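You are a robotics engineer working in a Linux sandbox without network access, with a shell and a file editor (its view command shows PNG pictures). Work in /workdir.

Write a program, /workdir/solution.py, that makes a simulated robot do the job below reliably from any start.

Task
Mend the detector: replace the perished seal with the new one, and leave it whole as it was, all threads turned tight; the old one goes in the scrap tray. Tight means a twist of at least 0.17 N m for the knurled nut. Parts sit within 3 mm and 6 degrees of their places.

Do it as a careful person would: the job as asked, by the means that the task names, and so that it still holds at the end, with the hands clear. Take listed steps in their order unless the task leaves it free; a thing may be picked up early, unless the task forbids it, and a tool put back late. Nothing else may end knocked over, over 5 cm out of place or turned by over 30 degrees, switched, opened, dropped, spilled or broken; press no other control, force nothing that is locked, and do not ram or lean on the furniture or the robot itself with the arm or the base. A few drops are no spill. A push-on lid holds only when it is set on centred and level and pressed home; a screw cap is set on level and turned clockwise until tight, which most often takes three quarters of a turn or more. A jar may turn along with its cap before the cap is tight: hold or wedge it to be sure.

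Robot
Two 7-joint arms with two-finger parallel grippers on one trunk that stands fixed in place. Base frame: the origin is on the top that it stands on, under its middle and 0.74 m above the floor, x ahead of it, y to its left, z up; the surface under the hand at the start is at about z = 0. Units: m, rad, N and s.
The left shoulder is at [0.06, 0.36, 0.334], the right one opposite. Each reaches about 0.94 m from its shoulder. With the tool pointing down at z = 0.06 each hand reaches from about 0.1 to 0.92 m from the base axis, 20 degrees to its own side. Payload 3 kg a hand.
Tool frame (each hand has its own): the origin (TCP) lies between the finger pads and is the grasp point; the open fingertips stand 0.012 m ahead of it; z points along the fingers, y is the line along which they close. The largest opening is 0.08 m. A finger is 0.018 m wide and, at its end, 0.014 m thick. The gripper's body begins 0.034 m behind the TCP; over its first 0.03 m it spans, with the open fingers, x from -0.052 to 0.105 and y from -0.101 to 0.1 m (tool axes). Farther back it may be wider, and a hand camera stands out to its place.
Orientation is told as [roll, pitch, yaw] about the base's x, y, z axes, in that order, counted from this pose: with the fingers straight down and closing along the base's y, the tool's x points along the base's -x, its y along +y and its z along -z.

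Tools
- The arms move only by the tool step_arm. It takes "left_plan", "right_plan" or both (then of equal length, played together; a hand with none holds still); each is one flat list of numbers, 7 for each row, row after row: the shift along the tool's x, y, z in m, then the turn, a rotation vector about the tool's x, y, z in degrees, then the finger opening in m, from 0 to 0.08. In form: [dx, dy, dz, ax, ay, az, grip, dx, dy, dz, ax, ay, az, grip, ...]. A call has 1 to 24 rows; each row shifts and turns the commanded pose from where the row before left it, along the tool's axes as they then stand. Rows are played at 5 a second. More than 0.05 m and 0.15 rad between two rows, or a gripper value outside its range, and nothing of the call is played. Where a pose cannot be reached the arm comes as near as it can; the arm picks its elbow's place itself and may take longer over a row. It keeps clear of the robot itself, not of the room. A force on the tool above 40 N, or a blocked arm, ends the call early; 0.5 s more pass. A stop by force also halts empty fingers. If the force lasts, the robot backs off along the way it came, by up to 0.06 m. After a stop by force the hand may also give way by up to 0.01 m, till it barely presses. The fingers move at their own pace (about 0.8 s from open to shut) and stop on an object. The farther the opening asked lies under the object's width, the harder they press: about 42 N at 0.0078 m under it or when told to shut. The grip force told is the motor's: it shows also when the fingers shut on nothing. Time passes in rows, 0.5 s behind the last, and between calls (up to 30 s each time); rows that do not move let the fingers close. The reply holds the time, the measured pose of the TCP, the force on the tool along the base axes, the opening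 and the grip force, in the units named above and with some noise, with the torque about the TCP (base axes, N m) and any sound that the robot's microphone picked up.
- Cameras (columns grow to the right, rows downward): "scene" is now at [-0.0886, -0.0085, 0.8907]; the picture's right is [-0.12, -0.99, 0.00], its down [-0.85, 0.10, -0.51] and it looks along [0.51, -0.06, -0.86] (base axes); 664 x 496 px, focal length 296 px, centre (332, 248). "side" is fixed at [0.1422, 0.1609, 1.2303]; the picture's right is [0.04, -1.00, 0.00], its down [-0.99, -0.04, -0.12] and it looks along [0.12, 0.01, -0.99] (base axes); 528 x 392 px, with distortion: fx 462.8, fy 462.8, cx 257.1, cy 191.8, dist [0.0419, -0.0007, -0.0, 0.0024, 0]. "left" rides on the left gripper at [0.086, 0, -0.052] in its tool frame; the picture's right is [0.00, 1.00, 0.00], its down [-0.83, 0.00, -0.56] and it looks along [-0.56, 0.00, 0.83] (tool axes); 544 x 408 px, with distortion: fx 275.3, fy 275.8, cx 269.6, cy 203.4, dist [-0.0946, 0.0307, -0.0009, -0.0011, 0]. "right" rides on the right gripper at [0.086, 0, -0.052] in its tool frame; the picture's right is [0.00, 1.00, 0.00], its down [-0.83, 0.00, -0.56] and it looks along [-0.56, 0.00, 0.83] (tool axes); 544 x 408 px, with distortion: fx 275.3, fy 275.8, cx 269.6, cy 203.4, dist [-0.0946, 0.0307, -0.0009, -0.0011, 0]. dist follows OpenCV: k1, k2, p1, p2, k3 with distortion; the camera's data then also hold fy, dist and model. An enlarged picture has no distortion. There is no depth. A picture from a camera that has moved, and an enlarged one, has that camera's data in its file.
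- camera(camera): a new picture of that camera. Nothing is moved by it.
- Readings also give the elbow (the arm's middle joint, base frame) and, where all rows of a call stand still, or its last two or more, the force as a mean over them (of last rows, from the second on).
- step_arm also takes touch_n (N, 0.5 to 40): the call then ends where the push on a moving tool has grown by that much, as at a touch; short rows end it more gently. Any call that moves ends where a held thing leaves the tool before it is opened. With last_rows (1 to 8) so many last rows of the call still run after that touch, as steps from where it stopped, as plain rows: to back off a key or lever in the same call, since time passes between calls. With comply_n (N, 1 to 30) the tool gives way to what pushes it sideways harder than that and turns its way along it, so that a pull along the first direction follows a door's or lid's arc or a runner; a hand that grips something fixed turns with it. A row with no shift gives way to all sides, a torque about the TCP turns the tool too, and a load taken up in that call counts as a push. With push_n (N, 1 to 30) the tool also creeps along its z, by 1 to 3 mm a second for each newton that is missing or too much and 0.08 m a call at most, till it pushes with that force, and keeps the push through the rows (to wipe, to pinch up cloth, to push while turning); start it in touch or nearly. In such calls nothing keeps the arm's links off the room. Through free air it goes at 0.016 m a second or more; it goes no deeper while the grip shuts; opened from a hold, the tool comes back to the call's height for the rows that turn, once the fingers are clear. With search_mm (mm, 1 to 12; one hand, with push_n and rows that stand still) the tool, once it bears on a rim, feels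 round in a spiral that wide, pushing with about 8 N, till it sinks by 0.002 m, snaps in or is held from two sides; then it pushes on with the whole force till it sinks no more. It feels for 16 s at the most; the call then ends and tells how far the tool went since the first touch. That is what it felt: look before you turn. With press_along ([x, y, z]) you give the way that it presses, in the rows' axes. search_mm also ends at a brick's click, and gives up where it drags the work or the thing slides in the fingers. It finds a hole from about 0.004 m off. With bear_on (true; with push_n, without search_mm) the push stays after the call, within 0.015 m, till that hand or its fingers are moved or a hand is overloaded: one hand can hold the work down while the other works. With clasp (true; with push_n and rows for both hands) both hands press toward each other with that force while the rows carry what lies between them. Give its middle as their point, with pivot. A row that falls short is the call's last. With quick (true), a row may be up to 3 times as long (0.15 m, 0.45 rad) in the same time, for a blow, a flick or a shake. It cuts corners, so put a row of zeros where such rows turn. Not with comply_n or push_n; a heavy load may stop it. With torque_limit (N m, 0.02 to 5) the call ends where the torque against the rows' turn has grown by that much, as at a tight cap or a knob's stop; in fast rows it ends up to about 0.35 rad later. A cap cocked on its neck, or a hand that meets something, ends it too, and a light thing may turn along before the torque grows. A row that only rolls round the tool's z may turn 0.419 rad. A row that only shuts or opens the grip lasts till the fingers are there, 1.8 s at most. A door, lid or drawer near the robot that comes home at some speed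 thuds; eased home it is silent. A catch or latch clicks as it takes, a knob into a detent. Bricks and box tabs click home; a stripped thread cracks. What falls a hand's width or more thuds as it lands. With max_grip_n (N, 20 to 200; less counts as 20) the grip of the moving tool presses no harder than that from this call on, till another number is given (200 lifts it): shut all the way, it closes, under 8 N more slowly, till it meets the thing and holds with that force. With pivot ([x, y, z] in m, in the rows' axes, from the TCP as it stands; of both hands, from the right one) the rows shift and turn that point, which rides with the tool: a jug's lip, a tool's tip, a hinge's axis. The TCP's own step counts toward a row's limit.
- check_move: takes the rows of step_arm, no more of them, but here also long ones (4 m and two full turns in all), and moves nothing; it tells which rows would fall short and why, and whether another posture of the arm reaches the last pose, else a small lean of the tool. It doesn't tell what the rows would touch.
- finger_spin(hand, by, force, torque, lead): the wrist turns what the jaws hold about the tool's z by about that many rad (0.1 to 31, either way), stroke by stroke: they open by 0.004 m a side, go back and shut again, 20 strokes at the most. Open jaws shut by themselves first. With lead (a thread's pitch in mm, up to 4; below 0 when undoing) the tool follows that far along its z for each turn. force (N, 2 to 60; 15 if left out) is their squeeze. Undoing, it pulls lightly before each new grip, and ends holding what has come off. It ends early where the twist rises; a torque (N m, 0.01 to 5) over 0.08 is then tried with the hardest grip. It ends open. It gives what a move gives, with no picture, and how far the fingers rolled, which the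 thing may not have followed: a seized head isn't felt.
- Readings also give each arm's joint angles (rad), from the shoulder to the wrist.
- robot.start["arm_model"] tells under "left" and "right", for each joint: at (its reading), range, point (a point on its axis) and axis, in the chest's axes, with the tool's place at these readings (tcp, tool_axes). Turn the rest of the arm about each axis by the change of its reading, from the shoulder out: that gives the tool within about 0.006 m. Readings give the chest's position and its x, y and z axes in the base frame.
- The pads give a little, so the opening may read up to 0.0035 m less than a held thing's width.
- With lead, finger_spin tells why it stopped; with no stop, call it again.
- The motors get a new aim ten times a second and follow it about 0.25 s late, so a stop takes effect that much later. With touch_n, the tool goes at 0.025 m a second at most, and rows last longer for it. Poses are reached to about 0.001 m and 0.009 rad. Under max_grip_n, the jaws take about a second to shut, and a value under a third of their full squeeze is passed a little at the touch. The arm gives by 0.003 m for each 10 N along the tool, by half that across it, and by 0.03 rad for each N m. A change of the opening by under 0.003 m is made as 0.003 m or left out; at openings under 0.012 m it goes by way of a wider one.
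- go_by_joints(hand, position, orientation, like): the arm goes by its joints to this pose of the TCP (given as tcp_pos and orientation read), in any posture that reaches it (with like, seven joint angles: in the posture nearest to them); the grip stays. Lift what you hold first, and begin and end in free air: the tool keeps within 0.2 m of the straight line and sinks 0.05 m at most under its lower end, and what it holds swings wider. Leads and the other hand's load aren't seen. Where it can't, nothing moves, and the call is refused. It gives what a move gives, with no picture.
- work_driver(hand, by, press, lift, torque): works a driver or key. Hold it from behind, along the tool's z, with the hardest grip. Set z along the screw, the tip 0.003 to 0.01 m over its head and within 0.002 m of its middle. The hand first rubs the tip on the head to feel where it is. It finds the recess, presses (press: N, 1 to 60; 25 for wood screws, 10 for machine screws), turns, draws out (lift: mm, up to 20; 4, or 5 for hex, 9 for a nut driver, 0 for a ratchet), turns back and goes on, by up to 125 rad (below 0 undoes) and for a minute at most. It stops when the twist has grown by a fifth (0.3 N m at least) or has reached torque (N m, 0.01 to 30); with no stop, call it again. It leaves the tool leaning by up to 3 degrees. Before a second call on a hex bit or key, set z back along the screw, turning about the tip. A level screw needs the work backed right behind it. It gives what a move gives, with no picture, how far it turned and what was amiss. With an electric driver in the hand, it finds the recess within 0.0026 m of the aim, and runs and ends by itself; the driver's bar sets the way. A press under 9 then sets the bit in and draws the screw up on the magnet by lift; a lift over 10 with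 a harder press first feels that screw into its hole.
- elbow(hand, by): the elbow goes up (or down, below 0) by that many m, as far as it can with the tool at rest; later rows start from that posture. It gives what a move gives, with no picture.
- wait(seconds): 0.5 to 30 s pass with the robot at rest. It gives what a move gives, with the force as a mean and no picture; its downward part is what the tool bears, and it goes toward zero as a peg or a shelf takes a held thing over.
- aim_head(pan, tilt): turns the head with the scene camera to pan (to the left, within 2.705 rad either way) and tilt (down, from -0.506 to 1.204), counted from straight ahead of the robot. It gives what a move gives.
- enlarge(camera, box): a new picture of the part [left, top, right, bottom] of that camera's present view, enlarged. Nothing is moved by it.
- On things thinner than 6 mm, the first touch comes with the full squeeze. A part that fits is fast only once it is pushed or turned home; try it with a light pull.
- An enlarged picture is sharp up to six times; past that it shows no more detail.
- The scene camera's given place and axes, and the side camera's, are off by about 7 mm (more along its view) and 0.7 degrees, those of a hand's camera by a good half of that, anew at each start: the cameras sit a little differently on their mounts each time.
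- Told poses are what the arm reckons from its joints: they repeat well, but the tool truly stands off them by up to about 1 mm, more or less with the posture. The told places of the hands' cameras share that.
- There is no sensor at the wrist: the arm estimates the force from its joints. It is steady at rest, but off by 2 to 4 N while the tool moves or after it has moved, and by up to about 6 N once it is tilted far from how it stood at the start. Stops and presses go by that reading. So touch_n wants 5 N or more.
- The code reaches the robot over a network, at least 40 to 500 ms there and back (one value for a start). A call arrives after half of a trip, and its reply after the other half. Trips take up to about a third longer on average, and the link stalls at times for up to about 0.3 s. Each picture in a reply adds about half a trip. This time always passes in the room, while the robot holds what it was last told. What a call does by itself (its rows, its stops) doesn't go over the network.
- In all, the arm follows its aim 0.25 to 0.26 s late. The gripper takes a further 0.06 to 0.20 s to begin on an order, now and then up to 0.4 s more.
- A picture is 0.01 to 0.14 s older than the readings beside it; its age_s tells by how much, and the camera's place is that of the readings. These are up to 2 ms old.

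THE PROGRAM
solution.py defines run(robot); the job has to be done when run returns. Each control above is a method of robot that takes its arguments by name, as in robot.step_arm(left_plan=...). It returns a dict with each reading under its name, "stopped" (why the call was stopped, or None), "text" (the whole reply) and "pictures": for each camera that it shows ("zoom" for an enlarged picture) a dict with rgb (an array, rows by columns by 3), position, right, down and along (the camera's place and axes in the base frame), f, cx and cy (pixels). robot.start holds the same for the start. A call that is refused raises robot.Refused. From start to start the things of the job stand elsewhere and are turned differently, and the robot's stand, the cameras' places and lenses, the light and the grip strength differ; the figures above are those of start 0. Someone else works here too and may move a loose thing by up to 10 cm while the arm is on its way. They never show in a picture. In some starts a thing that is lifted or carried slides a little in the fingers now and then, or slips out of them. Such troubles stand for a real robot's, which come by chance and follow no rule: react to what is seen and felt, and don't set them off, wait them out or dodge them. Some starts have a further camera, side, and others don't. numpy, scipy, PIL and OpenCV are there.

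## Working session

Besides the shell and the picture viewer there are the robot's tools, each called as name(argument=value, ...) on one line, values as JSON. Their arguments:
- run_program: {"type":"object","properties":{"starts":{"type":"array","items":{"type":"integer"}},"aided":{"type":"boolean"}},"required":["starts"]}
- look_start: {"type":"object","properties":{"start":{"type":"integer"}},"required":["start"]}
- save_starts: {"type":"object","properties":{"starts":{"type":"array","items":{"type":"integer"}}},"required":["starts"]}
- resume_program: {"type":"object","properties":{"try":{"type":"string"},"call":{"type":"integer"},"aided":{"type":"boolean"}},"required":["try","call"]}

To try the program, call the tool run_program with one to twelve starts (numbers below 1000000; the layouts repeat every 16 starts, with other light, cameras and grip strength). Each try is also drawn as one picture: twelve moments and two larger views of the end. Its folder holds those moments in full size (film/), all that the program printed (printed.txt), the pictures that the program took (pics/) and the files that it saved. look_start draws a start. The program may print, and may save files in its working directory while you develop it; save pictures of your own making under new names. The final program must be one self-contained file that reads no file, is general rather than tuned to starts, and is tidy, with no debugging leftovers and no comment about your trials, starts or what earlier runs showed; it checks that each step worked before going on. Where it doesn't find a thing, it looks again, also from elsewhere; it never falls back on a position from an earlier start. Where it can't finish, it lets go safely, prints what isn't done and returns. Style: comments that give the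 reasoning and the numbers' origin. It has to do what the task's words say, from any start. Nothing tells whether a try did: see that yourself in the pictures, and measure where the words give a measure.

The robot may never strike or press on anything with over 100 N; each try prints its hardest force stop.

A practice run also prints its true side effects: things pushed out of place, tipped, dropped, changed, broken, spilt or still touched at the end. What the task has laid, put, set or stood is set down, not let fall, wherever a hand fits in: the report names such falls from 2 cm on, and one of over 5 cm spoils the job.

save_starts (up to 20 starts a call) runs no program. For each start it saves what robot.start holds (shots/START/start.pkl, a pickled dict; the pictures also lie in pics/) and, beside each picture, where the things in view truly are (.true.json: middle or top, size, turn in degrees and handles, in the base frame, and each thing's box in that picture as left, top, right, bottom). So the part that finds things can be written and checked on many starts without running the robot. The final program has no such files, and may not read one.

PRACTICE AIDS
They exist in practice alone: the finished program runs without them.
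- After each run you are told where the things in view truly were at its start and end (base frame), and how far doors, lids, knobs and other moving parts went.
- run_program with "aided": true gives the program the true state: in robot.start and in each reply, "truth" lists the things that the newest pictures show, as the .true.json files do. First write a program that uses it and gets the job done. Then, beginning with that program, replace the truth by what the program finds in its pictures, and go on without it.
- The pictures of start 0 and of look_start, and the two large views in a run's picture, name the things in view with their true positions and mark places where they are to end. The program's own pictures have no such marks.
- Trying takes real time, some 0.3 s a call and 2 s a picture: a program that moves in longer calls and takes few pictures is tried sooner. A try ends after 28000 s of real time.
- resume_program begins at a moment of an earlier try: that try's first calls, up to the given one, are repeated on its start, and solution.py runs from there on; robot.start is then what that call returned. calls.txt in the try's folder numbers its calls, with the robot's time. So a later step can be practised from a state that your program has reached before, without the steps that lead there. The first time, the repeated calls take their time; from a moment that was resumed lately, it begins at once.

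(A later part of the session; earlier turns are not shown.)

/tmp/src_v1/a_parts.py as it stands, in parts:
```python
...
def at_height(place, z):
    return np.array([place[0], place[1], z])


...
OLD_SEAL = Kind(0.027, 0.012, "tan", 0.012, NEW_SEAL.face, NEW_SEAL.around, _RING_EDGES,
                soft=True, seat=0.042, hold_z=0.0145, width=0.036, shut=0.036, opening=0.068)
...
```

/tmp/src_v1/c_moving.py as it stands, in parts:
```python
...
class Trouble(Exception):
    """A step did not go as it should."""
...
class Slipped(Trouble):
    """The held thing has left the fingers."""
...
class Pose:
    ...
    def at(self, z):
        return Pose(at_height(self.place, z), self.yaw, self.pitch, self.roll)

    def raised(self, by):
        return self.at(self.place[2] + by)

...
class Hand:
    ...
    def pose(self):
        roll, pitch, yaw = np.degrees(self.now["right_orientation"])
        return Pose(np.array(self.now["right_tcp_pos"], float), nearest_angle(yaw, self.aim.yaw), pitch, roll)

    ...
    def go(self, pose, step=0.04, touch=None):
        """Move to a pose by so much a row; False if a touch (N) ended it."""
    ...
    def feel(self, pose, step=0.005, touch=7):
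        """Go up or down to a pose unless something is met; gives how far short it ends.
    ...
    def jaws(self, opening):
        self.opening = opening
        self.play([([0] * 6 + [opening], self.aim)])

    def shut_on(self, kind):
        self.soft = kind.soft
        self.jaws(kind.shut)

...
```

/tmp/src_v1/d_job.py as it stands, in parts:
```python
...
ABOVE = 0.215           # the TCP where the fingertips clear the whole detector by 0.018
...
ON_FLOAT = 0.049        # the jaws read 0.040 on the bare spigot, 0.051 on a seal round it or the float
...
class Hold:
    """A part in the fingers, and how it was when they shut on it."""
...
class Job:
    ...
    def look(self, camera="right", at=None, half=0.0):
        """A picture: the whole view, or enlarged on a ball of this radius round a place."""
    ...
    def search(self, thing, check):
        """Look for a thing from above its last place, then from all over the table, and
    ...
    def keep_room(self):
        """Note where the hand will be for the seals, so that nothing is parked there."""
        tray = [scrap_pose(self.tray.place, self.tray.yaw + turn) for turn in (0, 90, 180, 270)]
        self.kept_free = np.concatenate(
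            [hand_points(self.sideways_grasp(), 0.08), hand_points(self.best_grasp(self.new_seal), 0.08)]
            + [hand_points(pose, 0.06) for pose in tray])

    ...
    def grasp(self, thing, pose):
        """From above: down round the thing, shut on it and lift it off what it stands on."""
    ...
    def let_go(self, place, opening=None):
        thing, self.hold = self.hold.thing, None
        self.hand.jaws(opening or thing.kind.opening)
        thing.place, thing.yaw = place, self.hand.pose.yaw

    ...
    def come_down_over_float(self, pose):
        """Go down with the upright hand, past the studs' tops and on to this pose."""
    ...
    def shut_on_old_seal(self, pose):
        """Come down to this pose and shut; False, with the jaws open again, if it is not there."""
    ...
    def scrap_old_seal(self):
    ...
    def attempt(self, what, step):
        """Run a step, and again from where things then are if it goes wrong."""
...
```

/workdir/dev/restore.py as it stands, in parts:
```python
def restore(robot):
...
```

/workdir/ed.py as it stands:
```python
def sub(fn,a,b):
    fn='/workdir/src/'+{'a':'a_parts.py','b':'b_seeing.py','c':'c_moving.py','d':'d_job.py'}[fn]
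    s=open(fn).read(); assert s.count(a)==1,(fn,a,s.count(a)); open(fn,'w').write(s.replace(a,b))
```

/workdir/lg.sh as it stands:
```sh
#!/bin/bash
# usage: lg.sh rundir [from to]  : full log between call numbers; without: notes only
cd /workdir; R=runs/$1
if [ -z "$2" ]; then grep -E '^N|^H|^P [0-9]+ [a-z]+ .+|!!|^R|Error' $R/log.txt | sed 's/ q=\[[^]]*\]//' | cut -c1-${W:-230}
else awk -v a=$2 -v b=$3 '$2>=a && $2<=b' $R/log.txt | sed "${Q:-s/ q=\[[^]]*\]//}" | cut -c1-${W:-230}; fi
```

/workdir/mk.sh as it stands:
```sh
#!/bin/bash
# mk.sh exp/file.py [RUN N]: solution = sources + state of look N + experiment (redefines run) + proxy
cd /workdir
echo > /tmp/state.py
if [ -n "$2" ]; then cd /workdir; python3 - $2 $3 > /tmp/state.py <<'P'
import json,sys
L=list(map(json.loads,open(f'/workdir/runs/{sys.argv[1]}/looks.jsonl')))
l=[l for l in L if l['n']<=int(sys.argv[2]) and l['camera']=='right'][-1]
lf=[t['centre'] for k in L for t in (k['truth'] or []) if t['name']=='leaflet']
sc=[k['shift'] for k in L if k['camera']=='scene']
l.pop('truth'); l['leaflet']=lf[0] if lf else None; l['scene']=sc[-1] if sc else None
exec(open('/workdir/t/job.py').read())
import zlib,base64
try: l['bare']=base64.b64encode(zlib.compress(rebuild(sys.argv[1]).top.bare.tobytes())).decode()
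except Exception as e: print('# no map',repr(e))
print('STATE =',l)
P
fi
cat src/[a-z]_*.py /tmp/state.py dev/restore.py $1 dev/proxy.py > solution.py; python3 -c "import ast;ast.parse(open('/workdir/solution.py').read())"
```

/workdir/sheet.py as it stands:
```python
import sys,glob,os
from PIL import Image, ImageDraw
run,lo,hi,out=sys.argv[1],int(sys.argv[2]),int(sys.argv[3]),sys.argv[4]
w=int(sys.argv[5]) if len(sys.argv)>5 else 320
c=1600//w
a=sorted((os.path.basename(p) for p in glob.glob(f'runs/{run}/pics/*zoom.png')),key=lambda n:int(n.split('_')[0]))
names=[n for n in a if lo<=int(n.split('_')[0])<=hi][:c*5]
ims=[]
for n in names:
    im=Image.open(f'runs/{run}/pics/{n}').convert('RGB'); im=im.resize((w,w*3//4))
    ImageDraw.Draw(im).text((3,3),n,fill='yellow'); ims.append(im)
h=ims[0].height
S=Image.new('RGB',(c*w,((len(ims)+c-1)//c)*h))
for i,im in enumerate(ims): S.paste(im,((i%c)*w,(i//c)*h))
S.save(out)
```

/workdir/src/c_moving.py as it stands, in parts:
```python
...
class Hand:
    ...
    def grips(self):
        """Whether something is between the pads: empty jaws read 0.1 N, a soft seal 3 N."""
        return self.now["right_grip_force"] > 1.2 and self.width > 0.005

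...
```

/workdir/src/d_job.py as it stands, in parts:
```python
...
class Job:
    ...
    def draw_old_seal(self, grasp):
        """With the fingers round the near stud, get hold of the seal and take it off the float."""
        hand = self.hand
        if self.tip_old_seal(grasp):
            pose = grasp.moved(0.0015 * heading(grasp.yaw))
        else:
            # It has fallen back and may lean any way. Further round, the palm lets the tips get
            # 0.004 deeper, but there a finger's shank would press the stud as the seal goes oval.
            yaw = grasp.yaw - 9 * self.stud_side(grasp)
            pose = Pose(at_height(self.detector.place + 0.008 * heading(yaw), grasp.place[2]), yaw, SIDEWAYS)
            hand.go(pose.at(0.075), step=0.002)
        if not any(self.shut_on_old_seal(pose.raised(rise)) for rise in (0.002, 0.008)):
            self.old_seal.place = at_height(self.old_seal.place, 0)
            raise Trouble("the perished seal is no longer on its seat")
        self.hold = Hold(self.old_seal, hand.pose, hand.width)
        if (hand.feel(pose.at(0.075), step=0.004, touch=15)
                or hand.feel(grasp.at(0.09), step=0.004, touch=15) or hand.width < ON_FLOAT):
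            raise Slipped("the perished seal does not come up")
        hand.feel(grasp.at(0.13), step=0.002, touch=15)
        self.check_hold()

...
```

```bash
cd /workdir; grep -n -E "STEP|TROUBLE" runs/089_start83/log.txt | sed -n 7,14p; a=$(grep "STEP perished" runs/089_start83/log.txt | head -1 | cut -d' ' -f2); W=210 ./lg.sh 089_start83 $((a+14)) $((a+100))
```

```text
171:N 154 t=307.7 STEP perished seal into the scrap tray
201:N 180 t=344.2 TROUBLE a part has slipped out of the fingers 
206:N 184 t=354.9 STEP perished seal into the scrap tray
239:N 214 t=406.8 TROUBLE the perished seal does not come up 
245:N 219 t=420.1 STEP perished seal into the scrap tray
279:N 249 t=472.2 TROUBLE the perished seal does not come up 
285:N 254 t=485.5 STEP perished seal into the scrap tray
318:N 283 t=533.7 TROUBLE the perished seal does not come up 
m 168 t=329.3 10 [341.7 131.4 54.9] [-1.1 74.1 -53.1] F[1.3 -1.6 1.1] Mz=-0.03 w=67.8 gf=0.0 {'touch_n': 7}  
m 169 t=330.5 1 [342.6 131.1 55.1] [0.4 73.8 -51.7] F[1.4 -0.7 0.9] Mz=-0.05 w=51.2 gf=43.0   
m 170 t=332.2 6 [342.3 130.6 76.4] [1.5 74.1 -50.1] F[0.6 -1.4 -1.1] Mz=-0.03 w=51.2 gf=43.7 {'touch_n': 15}  
m 171 t=333.0 1 [345.2 126.8 76.2] [1.5 74.1 -50.1] F[0.1 -1.4 -0.5] Mz=-0.19 w=51.2 gf=42.5   
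m 172 t=333.8 1 [345.4 126.5 74.7] [0.1 74.3 -51.8] F[-0.4 -2.3 4.4] Mz=-0.06 w=51.2 gf=43.3   
m 173 t=335.2 1 [345.5 126.5 74.6] [0.1 74.3 -51.8] F[0.2 -1.1 -0.3] Mz=-0.09 w=68.2 gf=0.0   
P 174 right float[336 139 73] old[336 137 60]t26
N 174 t=335.2 sits perished seal [-1.8343  5.0485  0.    ] 0 0.3825 0.418
m 175 t=337.7 9 [343.1 129.8 56.1] [-0.8 73.9 -52.7] F[1.2 -1.4 0.4] Mz=0.17 w=68.2 gf=0.0 {'touch_n': 7}  
m 176 t=338.7 1 [342.8 129.7 56.1] [-0.9 73.9 -53.3] F[0.2 -1.9 0.7] Mz=0.06 w=51.8 gf=43.1   
m 177 t=340.2 5 [342.9 130.0 73.8] [-0.8 73.9 -52.8] F[0.8 -0.2 -1.0] Mz=0.00 w=51.8 gf=43.2 {'touch_n': 15}  
m 178 t=341.6 4 [341.8 131.2 89.2] [-0.7 73.9 -52.6] F[0.6 -1.4 -2.3] Mz=-0.01 w=51.8 gf=43.2 {'touch_n': 15}  
m 179 t=344.2 21 [341.6 131.4 110.1] [-0.6 73.9 -52.5] F[1.8 -0.5 -1.5] Mz=0.13 w=36.2 gf=1.2 {'touch_n': 15} !! stopped in row 11 (right hand): the held thing left the tool; the commanded pose is now the measu
P 180 right old[335 139 109]t22
H 180 perished seal [1.7 -0.5 1.5] tilt 22 w 36.2
N 180 t=344.2 TROUBLE a part has slipped out of the fingers 
m 181 t=345.4 1 [341.7 131.3 110.0] [-0.7 73.9 -52.6] F[1.8 -0.5 -1.6] Mz=0.13 w=67.5 gf=0.1   
m 182 t=350.2 21 [341.6 131.2 215.0] [-0.6 73.8 -52.6] F[0.2 -1.2 -0.3] Mz=-0.10 w=67.5 gf=0.0 {'touch_n': 15}  
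m 183 t=351.6 4 [341.0 131.2 359.8] [-0.8 73.6 -52.9] F[1.1 -1.3 -0.4] Mz=0.13 w=67.5 gf=0.1   
m 184 t=354.9 go_by_joints [350.3 -50.4 360.2] [0.1 -0.2 91.9] F[0.6 0.2 -0.6] Mz=-0.05 w=67.5 gf=0.0   
N 184 t=354.9 STEP perished seal into the scrap tray
m 185 t=356.5 5 [334.4 141.1 359.3] [-0.1 0.5 90.2] F[-0.4 -0.7 -0.1] Mz=0.07 w=67.5 gf=0.1   
m 186 t=358.1 5 [335.1 140.9 214.4] [-0.1 0.3 90.2] F[0.5 0.3 0.8] Mz=-0.14 w=67.5 gf=0.0   
P 187 right float[334 139 73] old[333 138 60]t24
N 187 t=358.1 sits perished seal [-0.0871  7.6264  0.    ] 0 0.4167 0.4256
m 189 t=359.8 5 [335.2 140.5 214.2] [-0.1 -0.2 129.0] F[-0.2 0.2 1.1] Mz=-0.11 w=67.5 gf=0.2   
m 190 t=360.8 2 [334.7 140.0 194.4] [0.0 -0.2 128.8] F[0.4 0.0 0.3] Mz=0.11 w=67.5 gf=0.1   
m 191 t=363.8 12 [335.4 139.9 134.2] [0.3 0.2 128.8] F[-0.3 0.3 0.3] Mz=-0.23 w=67.5 gf=0.1 {'touch_n': 7}  
m 192 t=367.3 15 [335.0 140.8 91.9] [0.3 0.2 128.8] F[-0.5 -0.7 1.0] Mz=0.06 w=67.5 gf=0.1 {'touch_n': 7}  
m 193 t=368.1 1 [335.1 140.0 91.8] [-0.3 0.1 129.2] F[-0.4 -0.6 0.6] Mz=-0.08 w=67.5 gf=0.0   
m 194 t=369.1 1 [335.1 140.0 91.8] [-0.3 0.1 129.2] F[-0.3 -0.5 0.8] Mz=-0.08 w=43.5 gf=0.0   
N 194 t=369.1 pluck 0.0435
m 195 t=374.3 22 [334.3 139.7 135.1] [-0.3 0.1 129.2] F[-0.3 0.2 -1.3] Mz=-0.17 w=43.5 gf=0.1   
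m 196 t=375.3 1 [334.4 139.7 135.0] [-0.3 0.1 129.2] F[-0.4 0.1 -1.3] Mz=-0.17 w=35.5 gf=0.0   
m 197 t=377.4 8 [334.6 140.4 214.9] [0.1 0.1 129.2] F[1.0 0.2 0.0] Mz=-0.15 w=35.5 gf=0.1   
m 199 t=378.3 1 [334.7 140.4 224.9] [0.1 0.1 129.1] F[0.7 0.7 -0.4] Mz=0.02 w=35.5 gf=0.0   
m 200 t=381.8 14 [342.4 131.0 224.9] [0.1 0.3 17.9] F[0.1 1.1 -0.3] Mz=-0.11 w=35.5 gf=0.0   
P 201 right 
m 203 t=383.5 1 [342.6 131.0 224.9] [0.0 0.3 17.9] F[0.2 0.9 -0.1] Mz=-0.07 w=67.5 gf=0.1   
N 203 t=383.5 sideways [0.3421 0.1309 0.0552] -52
m 204 t=387.7 18 [342.3 131.4 225.0] [0.2 74.0 -51.8] F[0.7 -0.9 -0.3] Mz=-0.14 w=67.5 gf=0.1   
m 205 t=388.9 3 [342.4 130.7 195.3] [0.0 74.1 -52.0] F[-0.3 -0.6 -1.3] Mz=-0.03 w=67.5 gf=0.1   
m 206 t=394.2 24 [342.6 130.9 80.0] [0.0 74.0 -52.0] F[0.6 -0.5 1.4] Mz=-0.02 w=67.5 gf=0.1 {'touch_n': 7}  
m 207 t=395.0 1 [342.2 131.3 75.4] [-0.2 74.0 -52.1] F[0.5 -0.4 1.3] Mz=0.00 w=67.5 gf=0.0 {'touch_n': 7}  
P 208 right 
N 208 t=395.0 sits perished seal [-6.6147  5.3323  0.    ] 0 0.2852 0.4292
m 209 t=396.3 3 [340.5 134.4 75.4] [0.1 73.9 -42.9] F[1.2 -0.5 1.1] Mz=0.14 w=67.5 gf=0.0   
m 210 t=398.7 9 [340.5 134.7 56.4] [0.1 73.9 -42.9] F[0.5 0.4 0.3] Mz=0.08 w=67.5 gf=0.0 {'touch_n': 7}  
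m 211 t=404.3 1 [337.5 132.3 56.1] [-0.8 74.0 -42.9] F[-7.1 -9.2 0.4] Mz=0.43 w=49.3 gf=43.1   
m 212 t=405.4 5 [337.5 132.3 56.1] [-1.2 73.9 -43.2] F[0.1 0.4 0.6] Mz=0.11 w=49.3 gf=42.6 {'touch_n': 15} TOUCH 
m 213 t=406.8 10 [337.5 132.3 56.2] [-1.7 73.8 -43.8] F[-0.2 -1.8 -3.2] Mz=0.08 w=49.3 gf=43.1 {'touch_n': 15} TOUCH 
P 214 right old[333 138 61]t24
H 214 perished seal [6.6 1.2 -3.0] tilt 24 w 49.3
N 214 t=406.8 TROUBLE the perished seal does not come up 
m 215 t=407.9 1 [337.7 132.7 56.7] [-0.4 74.0 -42.7] F[0.9 0.1 0.5] Mz=-0.04 w=68.5 gf=0.1   
m 216 t=413.3 24 [337.2 132.0 175.5] [-0.3 74.0 -42.7] F[0.5 0.5 -0.8] Mz=0.03 w=68.5 gf=0.0 {'touch_n': 15}  
m 217 t=415.5 8 [337.3 131.9 214.2] [-0.5 74.0 -42.8] F[0.1 0.3 -0.8] Mz=-0.04 w=68.5 gf=0.0 {'touch_n': 15}  
m 218 t=416.8 4 [336.4 130.6 360.9] [-0.5 73.9 -42.9] F[1.6 1.1 -0.8] Mz=0.19 w=68.5 gf=0.1   
m 219 t=420.1 go_by_joints [350.0 -49.8 359.9] [-0.1 0.1 92.1] F[0.0 0.7 -0.1] Mz=-0.05 w=68.5 gf=0.1   
N 219 t=420.1 STEP perished seal into the scrap tray
m 220 t=421.8 5 [335.4 140.8 360.0] [0.1 0.0 89.8] F[0.5 0.5 -0.9] Mz=-0.02 w=68.5 gf=0.0   
m 221 t=423.4 5 [335.0 140.8 215.4] [0.0 -0.1 89.8] F[0.1 0.5 0.2] Mz=-0.07 w=68.5 gf=0.0   
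P 222 right old[333 138 60]t25
N 222 t=423.4 sits perished seal [0.2487 7.846  0.    ] 0 0.3893 0.4446
m 224 t=425.1 5 [335.5 140.6 215.3] [0.0 -0.1 129.0] F[1.3 0.1 -0.5] Mz=-0.11 w=68.5 gf=0.1   
m 225 t=426.1 2 [334.9 140.4 195.0] [0.0 -0.1 129.0] F[-0.4 -0.2 0.6] Mz=-0.13 w=68.5 gf=0.1   
m 226 t=429.3 13 [334.7 140.3 135.2] [0.1 -0.1 128.9] F[0.5 0.0 0.7] Mz=-0.10 w=68.5 gf=0.1 {'touch_n': 7}  
m 227 t=432.9 15 [335.0 140.3 92.1] [0.0 -0.1 128.9] F[0.0 0.1 0.6] Mz=-0.17 w=68.5 gf=0.2 {'touch_n': 7}  
m 228 t=433.6 1 [335.0 140.2 92.2] [0.0 -0.1 128.9] F[-0.1 0.1 0.4] Mz=-0.18 w=68.5 gf=0.1   
m 229 t=434.6 1 [335.0 140.2 92.2] [0.0 -0.1 128.9] F[-0.1 0.1 0.5] Mz=-0.17 w=44.5 gf=0.0   
N 229 t=434.6 pluck 0.0445
m 230 t=439.6 22 [334.7 140.5 134.8] [0.0 -0.1 128.9] F[-0.1 0.5 -1.2] Mz=-0.02 w=44.5 gf=0.1   
m 231 t=440.6 1 [334.7 140.5 134.8] [0.0 -0.1 128.9] F[-0.1 0.4 -1.2] Mz=-0.02 w=36.5 gf=0.1   
m 232 t=442.9 9 [334.5 140.2 215.1] [0.0 -0.1 128.9] F[0.4 -0.2 -0.2] Mz=-0.22 w=36.5 gf=0.0   
m 234 t=443.8 1 [334.2 140.1 225.3] [0.0 -0.1 128.9] F[-0.2 0.2 -0.9] Mz=-0.04 w=36.5 gf=0.1   
m 235 t=447.2 14 [342.0 130.8 224.9] [-0.1 0.0 18.1] F[0.5 0.1 0.3] Mz=-0.09 w=36.5 gf=0.1   
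P 236 right 
N 236 t=447.2 moved? vent head [0.1851 0.1903 0.    ] [0.2651 0.2023 0.    ] 0.43856114 0
m 238 t=448.8 1 [342.2 130.9 224.8] [-0.1 0.0 18.1] F[0.7 0.0 0.5] Mz=-0.01 w=68.5 gf=0.1   
N 238 t=448.8 sideways [0.3421 0.1309 0.0552] -52
m 239 t=453.2 19 [342.4 131.0 225.7] [1.1 73.9 -51.2] F[0.6 -1.2 0.3] Mz=-0.20 w=68.5 gf=0.1   
m 240 t=454.3 3 [342.2 130.9 195.0] [1.1 73.9 -51.0] F[0.5 -0.9 -0.6] Mz=-0.01 w=68.5 gf=0.0   
m 241 t=459.7 24 [342.3 131.1 79.7] [1.0 73.8 -51.3] F[0.1 -1.0 0.6] Mz=0.15 w=68.5 gf=0.0 {'touch_n': 7}  
m 242 t=460.5 1 [342.2 130.8 74.7] [0.9 73.9 -51.3] F[0.6 -0.4 0.1] Mz=0.08 w=68.5 gf=0.2 {'touch_n': 7}  
P 243 right 
N 243 t=460.5 sits perished seal [-5.1043 -2.8439  0.    ] 0 0.4231 0.5991
m 244 t=461.8 3 [340.5 134.4 74.6] [-0.4 74.1 -43.5] F[0.5 0.2 -0.8] Mz=0.02 w=68.5 gf=0.1   
m 245 t=464.1 9 [340.3 134.6 56.7] [-0.4 74.2 -43.5] F[0.2 -0.1 0.5] Mz=0.18 w=68.5 gf=0.0 {'touch_n': 7}  
m 246 t=469.7 1 [337.7 132.4 56.5] [-1.1 74.2 -43.2] F[-5.8 -10.6 1.1] Mz=0.51 w=49.3 gf=43.1   
m 247 t=470.9 5 [337.7 132.3 56.5] [-1.5 74.1 -43.5] F[0.8 -0.4 0.4] Mz=0.13 w=49.3 gf=42.9 {'touch_n': 15} TOUCH 
m 248 t=472.2 10 [337.6 132.4 56.6] [-1.9 74.0 -43.9] F[0.6 -1.6 -2.9] Mz=0.09 w=49.3 gf=43.4 {'touch_n': 15} TOUCH 
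P 249 right old[333 138 61]t25
H 249 perished seal [6.2 1.0 -2.8] tilt 25 w 49.3
N 249 t=472.2 TROUBLE the perished seal does not come up 
m 250 t=473.4 1 [337.9 132.4 56.8] [-1.6 74.0 -44.0] F[1.9 0.9 0.1] Mz=0.20 w=68.5 gf=0.0   
m 251 t=478.7 24 [337.4 131.9 175.1] [-0.5 74.3 -43.0] F[0.4 0.0 -0.3] Mz=-0.03 w=68.5 gf=0.1 {'touch_n': 15}  
m 252 t=480.9 8 [337.4 131.6 215.1] [-0.5 74.3 -43.1] F[0.2 -0.1 -0.6] Mz=0.10 w=68.5 gf=0.0 {'touch_n': 15}  
m 253 t=482.2 4 [336.6 130.5 359.9] [0.1 74.2 -42.7] F[0.8 0.5 -1.4] Mz=0.19 w=68.5 gf=0.1   
m 254 t=485.5 go_by_joints [350.5 -49.9 359.7] [-0.2 -0.2 91.7] F[0.0 0.4 -0.5] Mz=-0.10 w=68.5 gf=0.1   
N 254 t=485.5 STEP perished seal into the scrap tray
```

```bash
cd /workdir && python3 - <<'E'
import glob,re,collections
C=collections.Counter(); E=collections.Counter()
for f in sorted(glob.glob('runs/*/log.txt')):
    if int(f[5:8])<59: continue
    L=open(f).read().split('\n')
    for i,l in enumerate(L):
        m=re.search(r'w=([\d.]+) gf=([\d.]+)',l)
        if not m: continue
        w,g=float(m[1]),float(m[2])
        if 'left the' in l and 33<w<45 :
            nxt=[x[:60] for x in L[i+1:i+4] if x.startswith('H')]
            if g<2.2: print(f[5:17],l.split()[1],w,g,nxt)
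            else: C[round(g)]+=1
        if w>55 and g<5: E[g]+=1
print(sorted(C.items())); print(sorted(E.items()))
E
```

```text
059_start42/ 208 35.0 0.1 ['H 209 perished seal [-55.9 -1.4 23.3] tilt 23 w 35.0']
059_start42/ 239 36.1 0.1 ['H 240 perished seal [-11.0 -0.3 23.9] tilt 68 w 36.1']
059_start44/ 176 36.5 1.8 []
060_start46/ 22 34.0 0.1 []
061_start46/ 275 35.9 0.4 []
062_start51/ 169 36.2 0.6 ['H 170 perished seal [-23.4 2.6 7.3] tilt 0 w 36.2']
064_start62/ 182 36.7 2.1 []
064_start63/ 261 43.5 0.1 ['H 262 vent head [0.4 0.6 31.5] tilt 0 w 43.5']
070_start54/ 14 36.5 0.1 ['H 15 seal [0.7 -2.7 57.7] tilt 22 w 36.5']
073_start54/ 39 41.4 0.0 ['H 40 vent head [10.3 30.0 199.0] tilt 4 w 41.4']
076_start20/ 169 36.0 0.0 []
076_start21/ 235 35.9 0.1 ['H 236 perished seal [-150.1 -0.8 137.5] tilt 0 w 35.9']
076_start25/ 177 41.7 0.1 ['H 178 vent head [-0.1 0.7 35.5] tilt 0 w 41.7']
076_start29/ 261 41.4 0.1 []
080_start33/ 216 43.5 0.0 ['H 217 sight tube [-1.3 -2.3 138.6] tilt 3 w 43.5']
080_start36/ 178 36.3 0.1 ['H 179 perished seal [-58.4 3.4 19.9] tilt 21 w 36.3']
089_start83/ 179 36.2 1.2 ['H 180 perished seal [1.7 -0.5 1.5] tilt 22 w 36.2']
[(2, 1), (3, 25), (4, 29), (5, 4), (6, 1), (7, 2), (9, 1), (10, 1), (12, 1), (16, 1), (18, 1), (22, 1)]
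[(0.0, 3713), (0.1, 3762), (0.2, 466), (0.3, 19), (0.4, 1), (0.5, 3), (0.6, 1), (1.7, 1)]
```

```bash
cd /workdir && python3 - <<'E'
from ed import sub
sub('c','''empty jaws read 0.1 N, a soft seal 3 N."""
        return self.now["right_grip_force"] > 1.2 and''','''empty jaws read 0.1 N, a soft seal 1 to 4 N."""
        return self.now["right_grip_force"] > 0.6 and''')
sub('d','''        if not any(self.shut_on_old_seal(pose.raised(rise)) for rise in (0.002, 0.008)):
            self.old_seal.place = at_height(self.old_seal.place, 0)
            raise Trouble("the perished seal is no longer on its seat")
        self.hold = Hold(self.old_seal, hand.pose, hand.width)
        if (hand.feel(pose.at(0.075), step=0.004, touch=15)
                or hand.feel(grasp.at(0.09), step=0.004, touch=15) or hand.width < ON_FLOAT):
            raise Slipped("the perished seal does not come up")
''','''        felt = False
        for rise in (0.002, 0.008, 0.012):
            if self.shut_on_old_seal(pose.raised(rise)):
                felt, self.hold = True, Hold(self.old_seal, hand.pose, hand.width)
                if not hand.feel(pose.at(0.075), step=0.004, touch=15):
                    break
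                # A pad that passes under the seal's high side clamps the fixed spigot.
                self.let_go(self.old_seal.home)
        if not felt:
            self.old_seal.place = at_height(self.old_seal.place, 0)
            raise Trouble("the perished seal is no longer on its seat")
        if not self.hold or hand.feel(grasp.at(0.09), step=0.004, touch=15) or hand.width < ON_FLOAT:
            raise Slipped("the perished seal does not come up")
''')
E
cat > exp/e23.py <<'E'

def run(robot):
    job=restore(robot)
    job.old_seal.place=job.old_seal.home
    job.keep_room()
    def step():
        job.retries+=1
        job.scrap_old_seal()
    print(job.attempt('old',step))
    job.look()
E
./mk.sh exp/e23.py 089_start83 219
```

```text
(no output)
```

resume_program(try="089_start83", call=219, aided=true)

```text
start 83: the program ran to its end; ended at 689 s after 164 calls; force stops 0; side effects: none; picture: runs/090_start83/film.png
truly, at the start (base frame, m): detector float middle [0.335, 0.14, 0.073], turned -90.0 degrees; seal middle [0.186, -0.046, 0.006], turned -38.0 degrees; sight tube middle [0.335, 0.14, 0.094], turned -90.0 degrees; vent head middle [0.335, 0.14, 0.164], turned -90.0 degrees; knurled nut middle [0.335, 0.181, 0.163], turned -90.0 degrees; knurled nut middle [0.335, 0.099, 0.163], turned -90.0 degrees; perished seal middle [0.335, 0.14, 0.048], turned -90.0 degrees; scrap tray top [0.31, -0.226, 0.004], turned -92.0 degrees; leaflet middle [0.506, 0.461, 0.133], turned -102.0 degrees
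truly, at the end (base frame, m): detector float middle [0.334, 0.14, 0.073], turned -90.0 degrees; seal middle [0.186, -0.046, 0.006], turned -38.0 degrees; sight tube middle [0.534, -0.085, 0.04], turned -96.0 degrees; vent head middle [0.185, 0.19, 0.021], turned -147.0 degrees; knurled nut middle [0.184, 0.09, 0.008], turned 104.0 degrees; knurled nut middle [0.36, -0.01, 0.008], turned 95.0 degrees; perished seal middle [0.31, -0.227, 0.01], turned -135.0 degrees; scrap tray top [0.31, -0.226, 0.004], turned -92.0 degrees; leaflet middle [0.506, 0.461, 0.133], turned -102.0 degrees; scrap tray middle [0.31, -0.226, 0.011], turned -92.0 degrees
old: the perished seal has slipped
old: a part has slipped out of the fingers
old: the perished seal does not come up
old: a part has slipped out of the fingers
True
```

```bash
cd /workdir; W=200 ./lg.sh 090_start83 25 70
```

```text
m 25 t=452.6 14 [341.6 131.1 224.9] [0.0 -0.1 17.7] F[0.1 0.9 -1.0] Mz=0.04 w=36.5 gf=0.1   
P 26 right 
N 26 t=452.6 moved? vent head [0.1851 0.1903 0.    ] [0.2651 0.2023 0.    ] 0.44214863 0
m 28 t=454.3 1 [341.6 131.1 224.8] [0.0 -0.1 18.0] F[0.1 0.9 -1.0] Mz=0.04 w=68.5 gf=0.1   
N 28 t=454.3 sideways [0.3421 0.1309 0.0552] -52
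m 29 t=458.7 19 [342.1 131.1 225.2] [1.3 73.7 -50.7] F[-0.2 -0.3 -0.5] Mz=0.01 w=68.5 gf=0.1   
m 30 t=459.9 3 [342.6 131.1 195.4] [-0.1 73.9 -52.0] F[1.0 -1.4 1.3] Mz=0.08 w=68.5 gf=0.0   
m 31 t=465.2 24 [341.8 130.1 80.1] [-0.2 73.9 -52.0] F[1.1 -0.5 0.5] Mz=0.11 w=68.5 gf=0.0 {'touch_n': 7}  
m 32 t=466.0 1 [342.1 130.8 74.7] [-0.3 73.9 -52.2] F[0.4 -1.6 0.7] Mz=-0.19 w=68.5 gf=0.1 {'touch_n': 7}  
P 33 right 
N 33 t=466.0 sits perished seal [ 3.5805 -5.6534  0.    ] 0 0.3345 0.3798
m 34 t=467.3 3 [340.4 134.6 74.8] [-0.5 73.9 -43.5] F[1.5 -0.5 -0.2] Mz=0.04 w=68.5 gf=0.0   
m 35 t=469.7 9 [340.7 134.9 57.1] [-0.4 73.9 -43.5] F[1.3 0.4 -0.1] Mz=0.19 w=68.5 gf=0.1 {'touch_n': 7}  
m 36 t=475.2 1 [337.6 132.4 56.3] [-1.2 73.9 -43.3] F[-6.8 -8.7 1.9] Mz=0.62 w=49.3 gf=43.4   
m 37 t=476.4 5 [337.6 132.3 56.3] [-1.4 73.9 -43.5] F[0.4 1.2 0.4] Mz=0.24 w=49.3 gf=43.2 {'touch_n': 15} TOUCH 
m 38 t=477.7 10 [337.6 132.4 56.4] [-1.9 73.8 -43.9] F[-0.1 -1.0 -3.6] Mz=0.21 w=49.3 gf=43.2 {'touch_n': 15} TOUCH 
m 39 t=479.6 1 [337.7 132.4 56.5] [-1.8 73.8 -43.8] F[0.5 1.3 0.0] Mz=0.22 w=68.5 gf=0.0   
m 40 t=480.9 4 [340.3 134.9 63.7] [-0.4 74.1 -43.4] F[0.0 0.2 -0.4] Mz=0.08 w=68.5 gf=0.0 {'touch_n': 7}  
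m 41 t=482.1 1 [338.6 133.5 63.4] [-0.4 74.4 -43.5] F[-3.7 -4.8 1.8] Mz=-0.03 w=52.5 gf=43.2   
m 42 t=483.3 3 [338.6 133.5 70.3] [-0.7 74.0 -43.6] F[-7.5 -8.5 -7.7] Mz=0.05 w=52.5 gf=43.3 {'touch_n': 15}  
m 43 t=485.0 6 [345.9 133.2 94.6] [2.0 73.8 -50.2] F[-0.6 -0.7 -0.2] Mz=-0.25 w=52.5 gf=43.2 {'touch_n': 15}  
m 44 t=487.5 18 [343.5 132.3 114.5] [1.9 73.8 -50.3] F[0.2 -1.6 -1.1] Mz=-0.11 w=36.5 gf=0.3 {'touch_n': 15} !! stopped in row 11 (right hand): the held thing left the tool; the commanded pose is now 
P 45 right float[335 140 73] old[332 133 90]t53
H 45 perished seal [-21.3 -8.9 5.6] tilt 53 w 36.5
N 45 t=487.5 TROUBLE a part has slipped out of the fingers 
m 46 t=488.8 1 [343.5 132.2 114.5] [1.9 73.9 -50.3] F[0.7 -1.5 -0.8] Mz=-0.08 w=68.5 gf=0.0   
m 47 t=493.6 21 [343.3 132.1 214.5] [1.8 73.8 -50.4] F[1.3 -1.1 -0.4] Mz=0.18 w=68.5 gf=0.1 {'touch_n': 15}  
m 48 t=494.9 4 [342.9 131.7 360.7] [1.8 73.7 -50.5] F[0.5 -1.1 -1.1] Mz=-0.06 w=68.5 gf=0.0   
m 49 t=498.1 go_by_joints [349.4 -49.8 360.3] [0.1 0.1 91.9] F[0.1 0.9 0.0] Mz=-0.16 w=68.5 gf=0.1   
N 49 t=498.1 STEP old
m 50 t=499.9 5 [334.8 140.5 359.9] [-0.1 0.0 90.0] F[1.0 -0.2 -0.8] Mz=-0.11 w=68.5 gf=0.0   
m 51 t=501.4 5 [335.2 140.2 215.8] [-0.1 -0.1 89.9] F[1.7 0.8 1.6] Mz=0.02 w=68.5 gf=0.1   
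P 52 right old[332 134 88]t54
N 52 t=501.4 sits perished seal [-4.2676  7.0195  0.    ] 0 0.4354 0.6816
m 54 t=503.2 5 [335.1 140.1 214.7] [-0.2 0.0 129.4] F[0.8 0.6 1.1] Mz=0.04 w=68.5 gf=0.1   
m 55 t=504.2 2 [335.0 140.3 194.8] [-0.2 0.0 129.1] F[0.3 0.2 0.7] Mz=-0.05 w=68.5 gf=0.1   
m 56 t=507.2 12 [334.1 140.8 134.7] [-0.2 0.0 129.2] F[1.4 0.7 0.6] Mz=-0.11 w=68.5 gf=0.0 {'touch_n': 7}  
m 57 t=510.8 15 [334.6 140.2 92.2] [-0.2 0.0 129.1] F[0.3 0.1 0.2] Mz=-0.17 w=68.5 gf=0.0 {'touch_n': 7}  
m 58 t=511.6 1 [334.6 140.1 92.2] [-0.2 0.0 129.1] F[0.4 0.1 0.2] Mz=-0.18 w=68.5 gf=0.1   
m 59 t=512.7 1 [334.8 140.1 92.1] [0.2 -0.3 129.1] F[-0.2 0.1 0.3] Mz=-0.06 w=44.5 gf=0.0   
N 59 t=512.7 pluck 0.0445
m 60 t=517.7 22 [335.3 140.6 134.6] [0.2 -0.3 129.1] F[1.5 0.6 -1.2] Mz=-0.16 w=44.5 gf=0.0   
m 61 t=518.7 1 [335.1 140.7 134.9] [0.2 -0.3 129.1] F[1.2 0.2 -0.9] Mz=-0.22 w=36.5 gf=0.1   
m 62 t=521.0 9 [334.9 140.7 215.0] [0.1 0.1 129.1] F[0.2 1.5 -0.3] Mz=-0.19 w=36.5 gf=0.0   
m 64 t=521.9 1 [334.7 140.6 225.4] [0.1 0.1 129.1] F[0.4 0.1 -1.2] Mz=-0.04 w=36.5 gf=0.1   
m 65 t=525.3 14 [342.3 131.3 224.8] [-0.2 0.1 17.7] F[0.4 0.7 -0.2] Mz=0.02 w=36.5 gf=0.2   
P 66 right float[336 141 73] old[333 134 88]t54
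N 66 t=525.3 moved? vent head [0.1851 0.1903 0.    ] [0.2651 0.2023 0.    ] 0.42085803 0
m 68 t=527.0 1 [342.5 131.2 224.6] [-0.2 0.2 17.9] F[0.3 0.7 -0.2] Mz=0.02 w=68.5 gf=0.1   
N 68 t=527.0 sideways [0.3421 0.1309 0.0552] -52
m 69 t=531.2 18 [343.0 131.0 224.9] [0.4 74.1 -51.4] F[2.0 -0.3 0.0] Mz=0.17 w=68.5 gf=0.0   
m 70 t=532.1 2 [342.1 131.2 195.4] [0.4 74.1 -51.3] F[0.2 -1.1 1.5] Mz=-0.07 w=68.5 gf=0.0   
```

```bash
cd /workdir && ./lg.sh 090_start83 | grep -v moved | cut -c1-150 | head -50; cat > exp/e24.py <<'E'

def run(robot):
    job=restore(robot); hand=job.hand
    job.old_seal.place=job.old_seal.home
    job.keep_room()
    for side in (39,-39):
        pose=Pose(at_height(job.detector.place,0.0712),job.detector.yaw+side)
        hand.opening=0.064
        job.come_down_over_float(pose)
        job.look()
        hand.jaws(0.044)
        job.look()
        if hand.width>ON_FLOAT:
            hand.shut_on(OLD_SEAL)
            job.hold=Hold(job.old_seal,pose,hand.width)
            for z in (0.085,0.1,0.115,0.135):
                hand.feel(pose.at(z),step=0.003,touch=15); job.look()
            break
        hand.jaws(0.064); hand.go(pose.at(ABOVE),step=0.02)
E
./mk.sh exp/e24.py 089_start83 219
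```

```text
P 1 right float[334 139 73] seal[186 -46 6] tube[534 -85 40]y-96 gasket[534 -85 82] head[185 190 21]y-147 nut[184 90 8] nut[360 -10 8] old[333 138 60]
N 5 t=421.3 STEP old
H 6 perished seal [-189.0 11.1 290.8] tilt 25 w 68.5
N 6 t=421.3 TROUBLE the perished seal has slipped 
N 9 t=424.1 STEP old
N 12 t=428.0 sits perished seal [-0.7255  7.8094  0.    ] 0 0.3885 0.4415
N 19 t=440.1 pluck 0.0445
N 28 t=454.3 sideways [0.3421 0.1309 0.0552] -52
N 33 t=466.0 sits perished seal [ 3.5805 -5.6534  0.    ] 0 0.3345 0.3798
m 44 t=487.5 18 [343.5 132.3 114.5] [1.9 73.8 -50.3] F[0.2 -1.6 -1.1] Mz=-0.11 w=36.5 gf=0.3 {'touch_n': 15} !! stopped in row 11 (right hand): the he
P 45 right float[335 140 73] old[332 133 90]t53
H 45 perished seal [-21.3 -8.9 5.6] tilt 53 w 36.5
N 45 t=487.5 TROUBLE a part has slipped out of the fingers 
N 49 t=498.1 STEP old
P 52 right old[332 134 88]t54
N 52 t=501.4 sits perished seal [-4.2676  7.0195  0.    ] 0 0.4354 0.6816
N 59 t=512.7 pluck 0.0445
P 66 right float[336 141 73] old[333 134 88]t54
N 68 t=527.0 sideways [0.3421 0.1309 0.0552] -52
N 73 t=538.3 sits perished seal [ 3.7436 -5.7029  0.    ] 0 0.1646 0.4678
P 86 right float[335 141 73] old[335 143 60]t25
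N 86 t=554.4 TROUBLE the perished seal does not come up 
N 90 t=566.4 STEP old
N 93 t=569.5 sits perished seal [-0.9929  7.8428  0.    ] 0 0.3697 0.5907
N 100 t=581.0 pluck 0.0442
N 109 t=595.1 sideways [0.3421 0.1309 0.0552] -52
N 113 t=605.8 sits perished seal [1.6401 4.1786 0.    ] 0 0.3468 0.6873
m 129 t=635.5 21 [342.0 130.4 121.0] [-0.3 74.2 -52.3] F[0.2 -0.6 -0.8] Mz=-0.10 w=35.8 gf=0.0 {'touch_n': 15} !! stopped in row 18 (right hand): the 
P 130 right float[334 140 73] old[338 137 87]t48
H 130 perished seal [-30.6 1.0 8.1] tilt 48 w 35.8
N 130 t=635.5 TROUBLE a part has slipped out of the fingers 
N 134 t=645.7 STEP old
N 137 t=649.6 sits perished seal [3.1508 7.788  0.    ] 0 0.4012 0.6717
N 145 t=662.8 pluck 0.0522
P 153 right old[314 -96 220]t2
H 153 perished seal [3.5 0.3 1.3] tilt 2 w 36.8
P 155 right old[314 -96 135]t2
H 155 perished seal [4.3 -0.1 1.7] tilt 2 w 36.8
N 155 t=676.1 tray [ 0.314 -0.224  0.   ] (([ 0.3101 -0.2255  0.    ] 87.35 1))
P 161 right old[310 -227 10]
N 161 t=685.0 in tray (([ 0.3109 -0.2267  0.004 ] 0.995 1))
```

resume_program(try="089_start83", call=219, aided=true)

```text
start 83: the program crashed; ended at 429 s after 9 calls; force stops 0; side effects: none; picture: runs/091_start83/film.png
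truly, at the start (base frame, m): detector float middle [0.335, 0.14, 0.073], turned -90.0 degrees; seal middle [0.186, -0.046, 0.006], turned -38.0 degrees; sight tube middle [0.335, 0.14, 0.094], turned -90.0 degrees; vent head middle [0.335, 0.14, 0.164], turned -90.0 degrees; knurled nut middle [0.335, 0.181, 0.163], turned -90.0 degrees; knurled nut middle [0.335, 0.099, 0.163], turned -90.0 degrees; perished seal middle [0.335, 0.14, 0.048], turned -90.0 degrees; scrap tray top [0.31, -0.226, 0.004], turned -92.0 degrees; leaflet middle [0.506, 0.461, 0.133], turned -102.0 degrees
truly, at the end (base frame, m): detector float middle [0.334, 0.139, 0.073], turned -89.0 degrees; seal middle [0.186, -0.046, 0.006], turned -38.0 degrees; sight tube middle [0.534, -0.085, 0.04], turned -96.0 degrees; top gasket middle [0.534, -0.085, 0.082], turned -96.0 degrees; vent head middle [0.185, 0.19, 0.021], turned -147.0 degrees; knurled nut middle [0.184, 0.09, 0.008], turned 104.0 degrees; knurled nut middle [0.36, -0.01, 0.008], turned 95.0 degrees; perished seal middle [0.333, 0.138, 0.06], turned -99.0 degrees; scrap tray top [0.31, -0.226, 0.004], turned -92.0 degrees; leaflet middle [0.506, 0.461, 0.133], turned -102.0 degrees; scrap tray middle [0.31, -0.226, 0.011], turned -92.0 degrees
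Traceback (most recent call last):
  File "solution.py", line 1893, in run
    try: _run(_Proxy(robot))
         ~~~~^^^^^^^^^^^^^^^
  File "solution.py", line 1828, in run
    job.come_down_over_float(pose)
    ~~~~~~~~~~~~~~~~~~~~~~~~^^^^^^
  File "solution.py", line 1531, in come_down_over_float
    self.check_hold()
    ~~~~~~~~~~~~~~~^^
  File "solution.py", line 1256, in check_hold
    raise Slipped(f"the {self.hold.thing.name} has slipped")
<run_path>.Slipped: the perished seal has slipped
```

```bash
cd /workdir; W=170 ./lg.sh 091_start83 6 70; python3 sheet.py 091_start83 0 100 /tmp/s.png 400
```

```text
m 6 t=423.3 5 [335.2 141.3 360.2] [0.2 0.0 129.0] F[-0.4 0.0 -0.4] Mz=-0.08 w=64.3 gf=0.0   
m 7 t=424.9 5 [334.9 140.5 215.3] [0.1 -0.1 128.8] F[0.5 0.9 0.2] Mz=-0.10 w=64.3 gf=0.0   
m 8 t=425.8 2 [335.0 140.3 195.0] [0.1 -0.1 128.7] F[0.1 0.3 -0.2] Mz=-0.20 w=64.3 gf=0.0   
m 9 t=428.8 12 [334.4 140.7 135.7] [0.0 -0.1 129.2] F[0.6 -0.7 0.0] Mz=-0.07 w=64.3 gf=0.0 {'touch_n': 7}  Traceback (most recent call last):
  File "/workdir/sheet.py", line 12, in <module>
    h=ims[0].height
      ~~~^^^
IndexError: list index out of range
```

```bash
cd /workdir && sed -i 's/    job.keep_room()/    job.hold=None; job.keep_room()/' exp/e23.py exp/e24.py && ./mk.sh exp/e24.py 089_start83 219
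```

```text
(no output)
```

resume_program(try="089_start83", call=219, aided=true)

```text
start 83: the program crashed; ended at 461 s after 32 calls; force stops 0; side effects: none; picture: runs/092_start83/film.png
truly, at the start (base frame, m): detector float middle [0.335, 0.14, 0.073], turned -90.0 degrees; seal middle [0.186, -0.046, 0.006], turned -38.0 degrees; sight tube middle [0.335, 0.14, 0.094], turned -90.0 degrees; vent head middle [0.335, 0.14, 0.164], turned -90.0 degrees; knurled nut middle [0.335, 0.181, 0.163], turned -90.0 degrees; knurled nut middle [0.335, 0.099, 0.163], turned -90.0 degrees; perished seal middle [0.335, 0.14, 0.048], turned -90.0 degrees; scrap tray top [0.31, -0.226, 0.004], turned -92.0 degrees; leaflet middle [0.506, 0.461, 0.133], turned -102.0 degrees
truly, at the end (base frame, m): detector float middle [0.334, 0.139, 0.073], turned -89.0 degrees; seal middle [0.186, -0.046, 0.006], turned -38.0 degrees; sight tube middle [0.534, -0.085, 0.04], turned -96.0 degrees; top gasket middle [0.534, -0.085, 0.082], turned -96.0 degrees; vent head middle [0.185, 0.19, 0.021], turned -147.0 degrees; knurled nut middle [0.184, 0.09, 0.008], turned 104.0 degrees; knurled nut middle [0.36, -0.01, 0.008], turned 95.0 degrees; perished seal middle [0.33, 0.136, 0.077], turned -102.0 degrees; scrap tray top [0.31, -0.226, 0.004], turned -92.0 degrees; leaflet middle [0.506, 0.461, 0.133], turned -102.0 degrees; scrap tray middle [0.31, -0.226, 0.011], turned -92.0 degrees
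Traceback (most recent call last):
  File "solution.py", line 1893, in run
    try: _run(_Proxy(robot))
         ~~~~^^^^^^^^^^^^^^^
  File "solution.py", line 1836, in run
    hand.feel(pose.at(z),step=0.003,touch=15); job.look()
    ~~~~~~~~~^^^^^^^^^^^^^^^^^^^^^^^^^^^^^^^^
  File "solution.py", line 598, in feel
    while not self.go(pose, step=step, touch=touch):
              ~~~~~~~^^^^^^^^^^^^^^^^^^^^^^^^^^^^^^
  File "solution.py", line 580, in go
    if self.play(self.rows([pose], step, 8.0), **({"touch_n": touch} if touch else {})):
       ~~~~~~~~~^^^^^^^^^^^^^^^^^^^^^^^^^^^^^^^^^^^^^^^^^^^^^^^^^^^^^^^^^^^^^^^^^^^^^^^
  File "solution.py", line 562, in play
    raise Slipped("a part has slipped out of the fingers")
<run_path>.Slipped: a part has slipped out of the fingers
```

```bash
cd /workdir; W=170 ./lg.sh 092_start83 6 70; python3 sheet.py 092_start83 0 100 /tmp/s.png 400
```

```text
m 6 t=423.3 5 [335.0 141.3 360.0] [0.2 0.1 128.9] F[-0.3 0.2 0.3] Mz=-0.04 w=64.3 gf=0.0   
m 7 t=424.9 5 [334.6 140.8 215.6] [0.1 -0.1 128.7] F[0.0 1.3 0.3] Mz=-0.06 w=64.3 gf=0.0   
m 8 t=425.8 2 [334.7 140.5 195.3] [0.0 -0.1 129.2] F[0.3 0.4 -0.1] Mz=-0.07 w=64.3 gf=0.0   
m 9 t=429.0 13 [334.7 140.9 134.8] [0.0 -0.1 129.2] F[0.2 -0.9 0.6] Mz=-0.37 w=64.3 gf=0.0 {'touch_n': 7}  
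m 10 t=433.0 17 [334.9 140.6 85.0] [0.0 -0.1 129.2] F[-0.3 0.2 0.7] Mz=-0.16 w=64.3 gf=0.0 {'touch_n': 7}  
m 11 t=434.9 7 [335.1 140.4 71.0] [0.0 -0.1 129.2] F[0.1 1.4 1.3] Mz=0.14 w=64.3 gf=0.1   
P 12 right 
m 13 t=436.2 1 [335.5 140.9 71.7] [-0.1 -0.1 129.2] F[1.7 2.7 1.3] Mz=0.03 w=44.5 gf=1.3   
P 14 right old[332 138 61]t26
m 15 t=437.3 1 [334.4 140.7 71.7] [-0.1 -0.1 129.2] F[0.0 0.9 0.7] Mz=0.00 w=63.7 gf=0.1   
m 16 t=439.5 8 [334.8 139.6 215.4] [-0.2 -0.2 128.7] F[0.0 1.2 -1.2] Mz=-0.09 w=63.7 gf=0.0   
m 17 t=442.1 10 [335.2 140.3 214.6] [-0.2 0.2 50.7] F[-0.5 -0.3 0.1] Mz=-0.03 w=63.7 gf=0.0   
m 18 t=443.1 2 [334.8 140.2 194.8] [0.2 0.0 50.9] F[0.1 -0.1 0.4] Mz=-0.15 w=63.7 gf=0.1   
m 19 t=446.0 12 [335.0 140.2 135.4] [0.1 -0.1 51.0] F[-0.2 -0.2 0.2] Mz=0.15 w=63.7 gf=0.0 {'touch_n': 7}  
m 20 t=450.0 17 [334.9 140.3 85.2] [0.1 -0.1 50.9] F[0.8 0.4 1.4] Mz=-0.06 w=63.7 gf=0.0 {'touch_n': 7}  
m 21 t=452.0 7 [334.8 140.3 71.2] [0.1 -0.1 51.0] F[0.5 0.4 1.5] Mz=-0.04 w=63.7 gf=0.0   
P 22 right old[332 138 60]t26
m 23 t=453.1 1 [334.3 140.7 71.3] [0.2 0.0 51.0] F[-1.9 1.4 1.3] Mz=-0.01 w=53.1 gf=40.9   
P 24 right old[333 138 60]t25
m 25 t=453.9 1 [334.3 140.7 71.3] [0.2 0.0 51.0] F[-1.9 1.4 1.4] Mz=-0.02 w=53.1 gf=40.6   
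m 26 t=455.5 5 [334.6 140.1 85.3] [0.1 0.0 51.0] F[1.2 -0.9 -1.3] Mz=-0.05 w=53.1 gf=40.6 {'touch_n': 15}  
P 27 right old[333 138 74]t25
H 27 perished seal [2.6 -0.1 2.8] tilt 25 w 53.1
m 28 t=457.2 5 [335.0 140.3 99.3] [0.1 0.0 51.0] F[1.1 0.1 -1.2] Mz=0.07 w=53.1 gf=40.8 {'touch_n': 15}  
P 29 right old[333 138 89]t25
H 29 perished seal [3.0 0.1 1.8] tilt 25 w 53.1
m 30 t=459.1 6 [334.9 140.2 114.4] [0.1 0.0 51.0] F[0.0 1.0 -1.2] Mz=-0.04 w=53.1 gf=41.3 {'touch_n': 15}  
P 31 right old[333 138 104]t25
H 31 perished seal [2.9 0.1 1.9] tilt 25 w 53.1
m 32 t=460.5 7 [334.7 140.1 128.7] [-0.2 0.3 51.0] F[0.6 0.5 -0.2] Mz=0.01 w=34.6 gf=0.0 {'touch_n': 15} !! stopped in row 5 (right hand): the held thing left the tool; tTraceback (most recent call last):
  File "/workdir/sheet.py", line 12, in <module>
    h=ims[0].height
      ~~~^^^
IndexError: list index out of range
```

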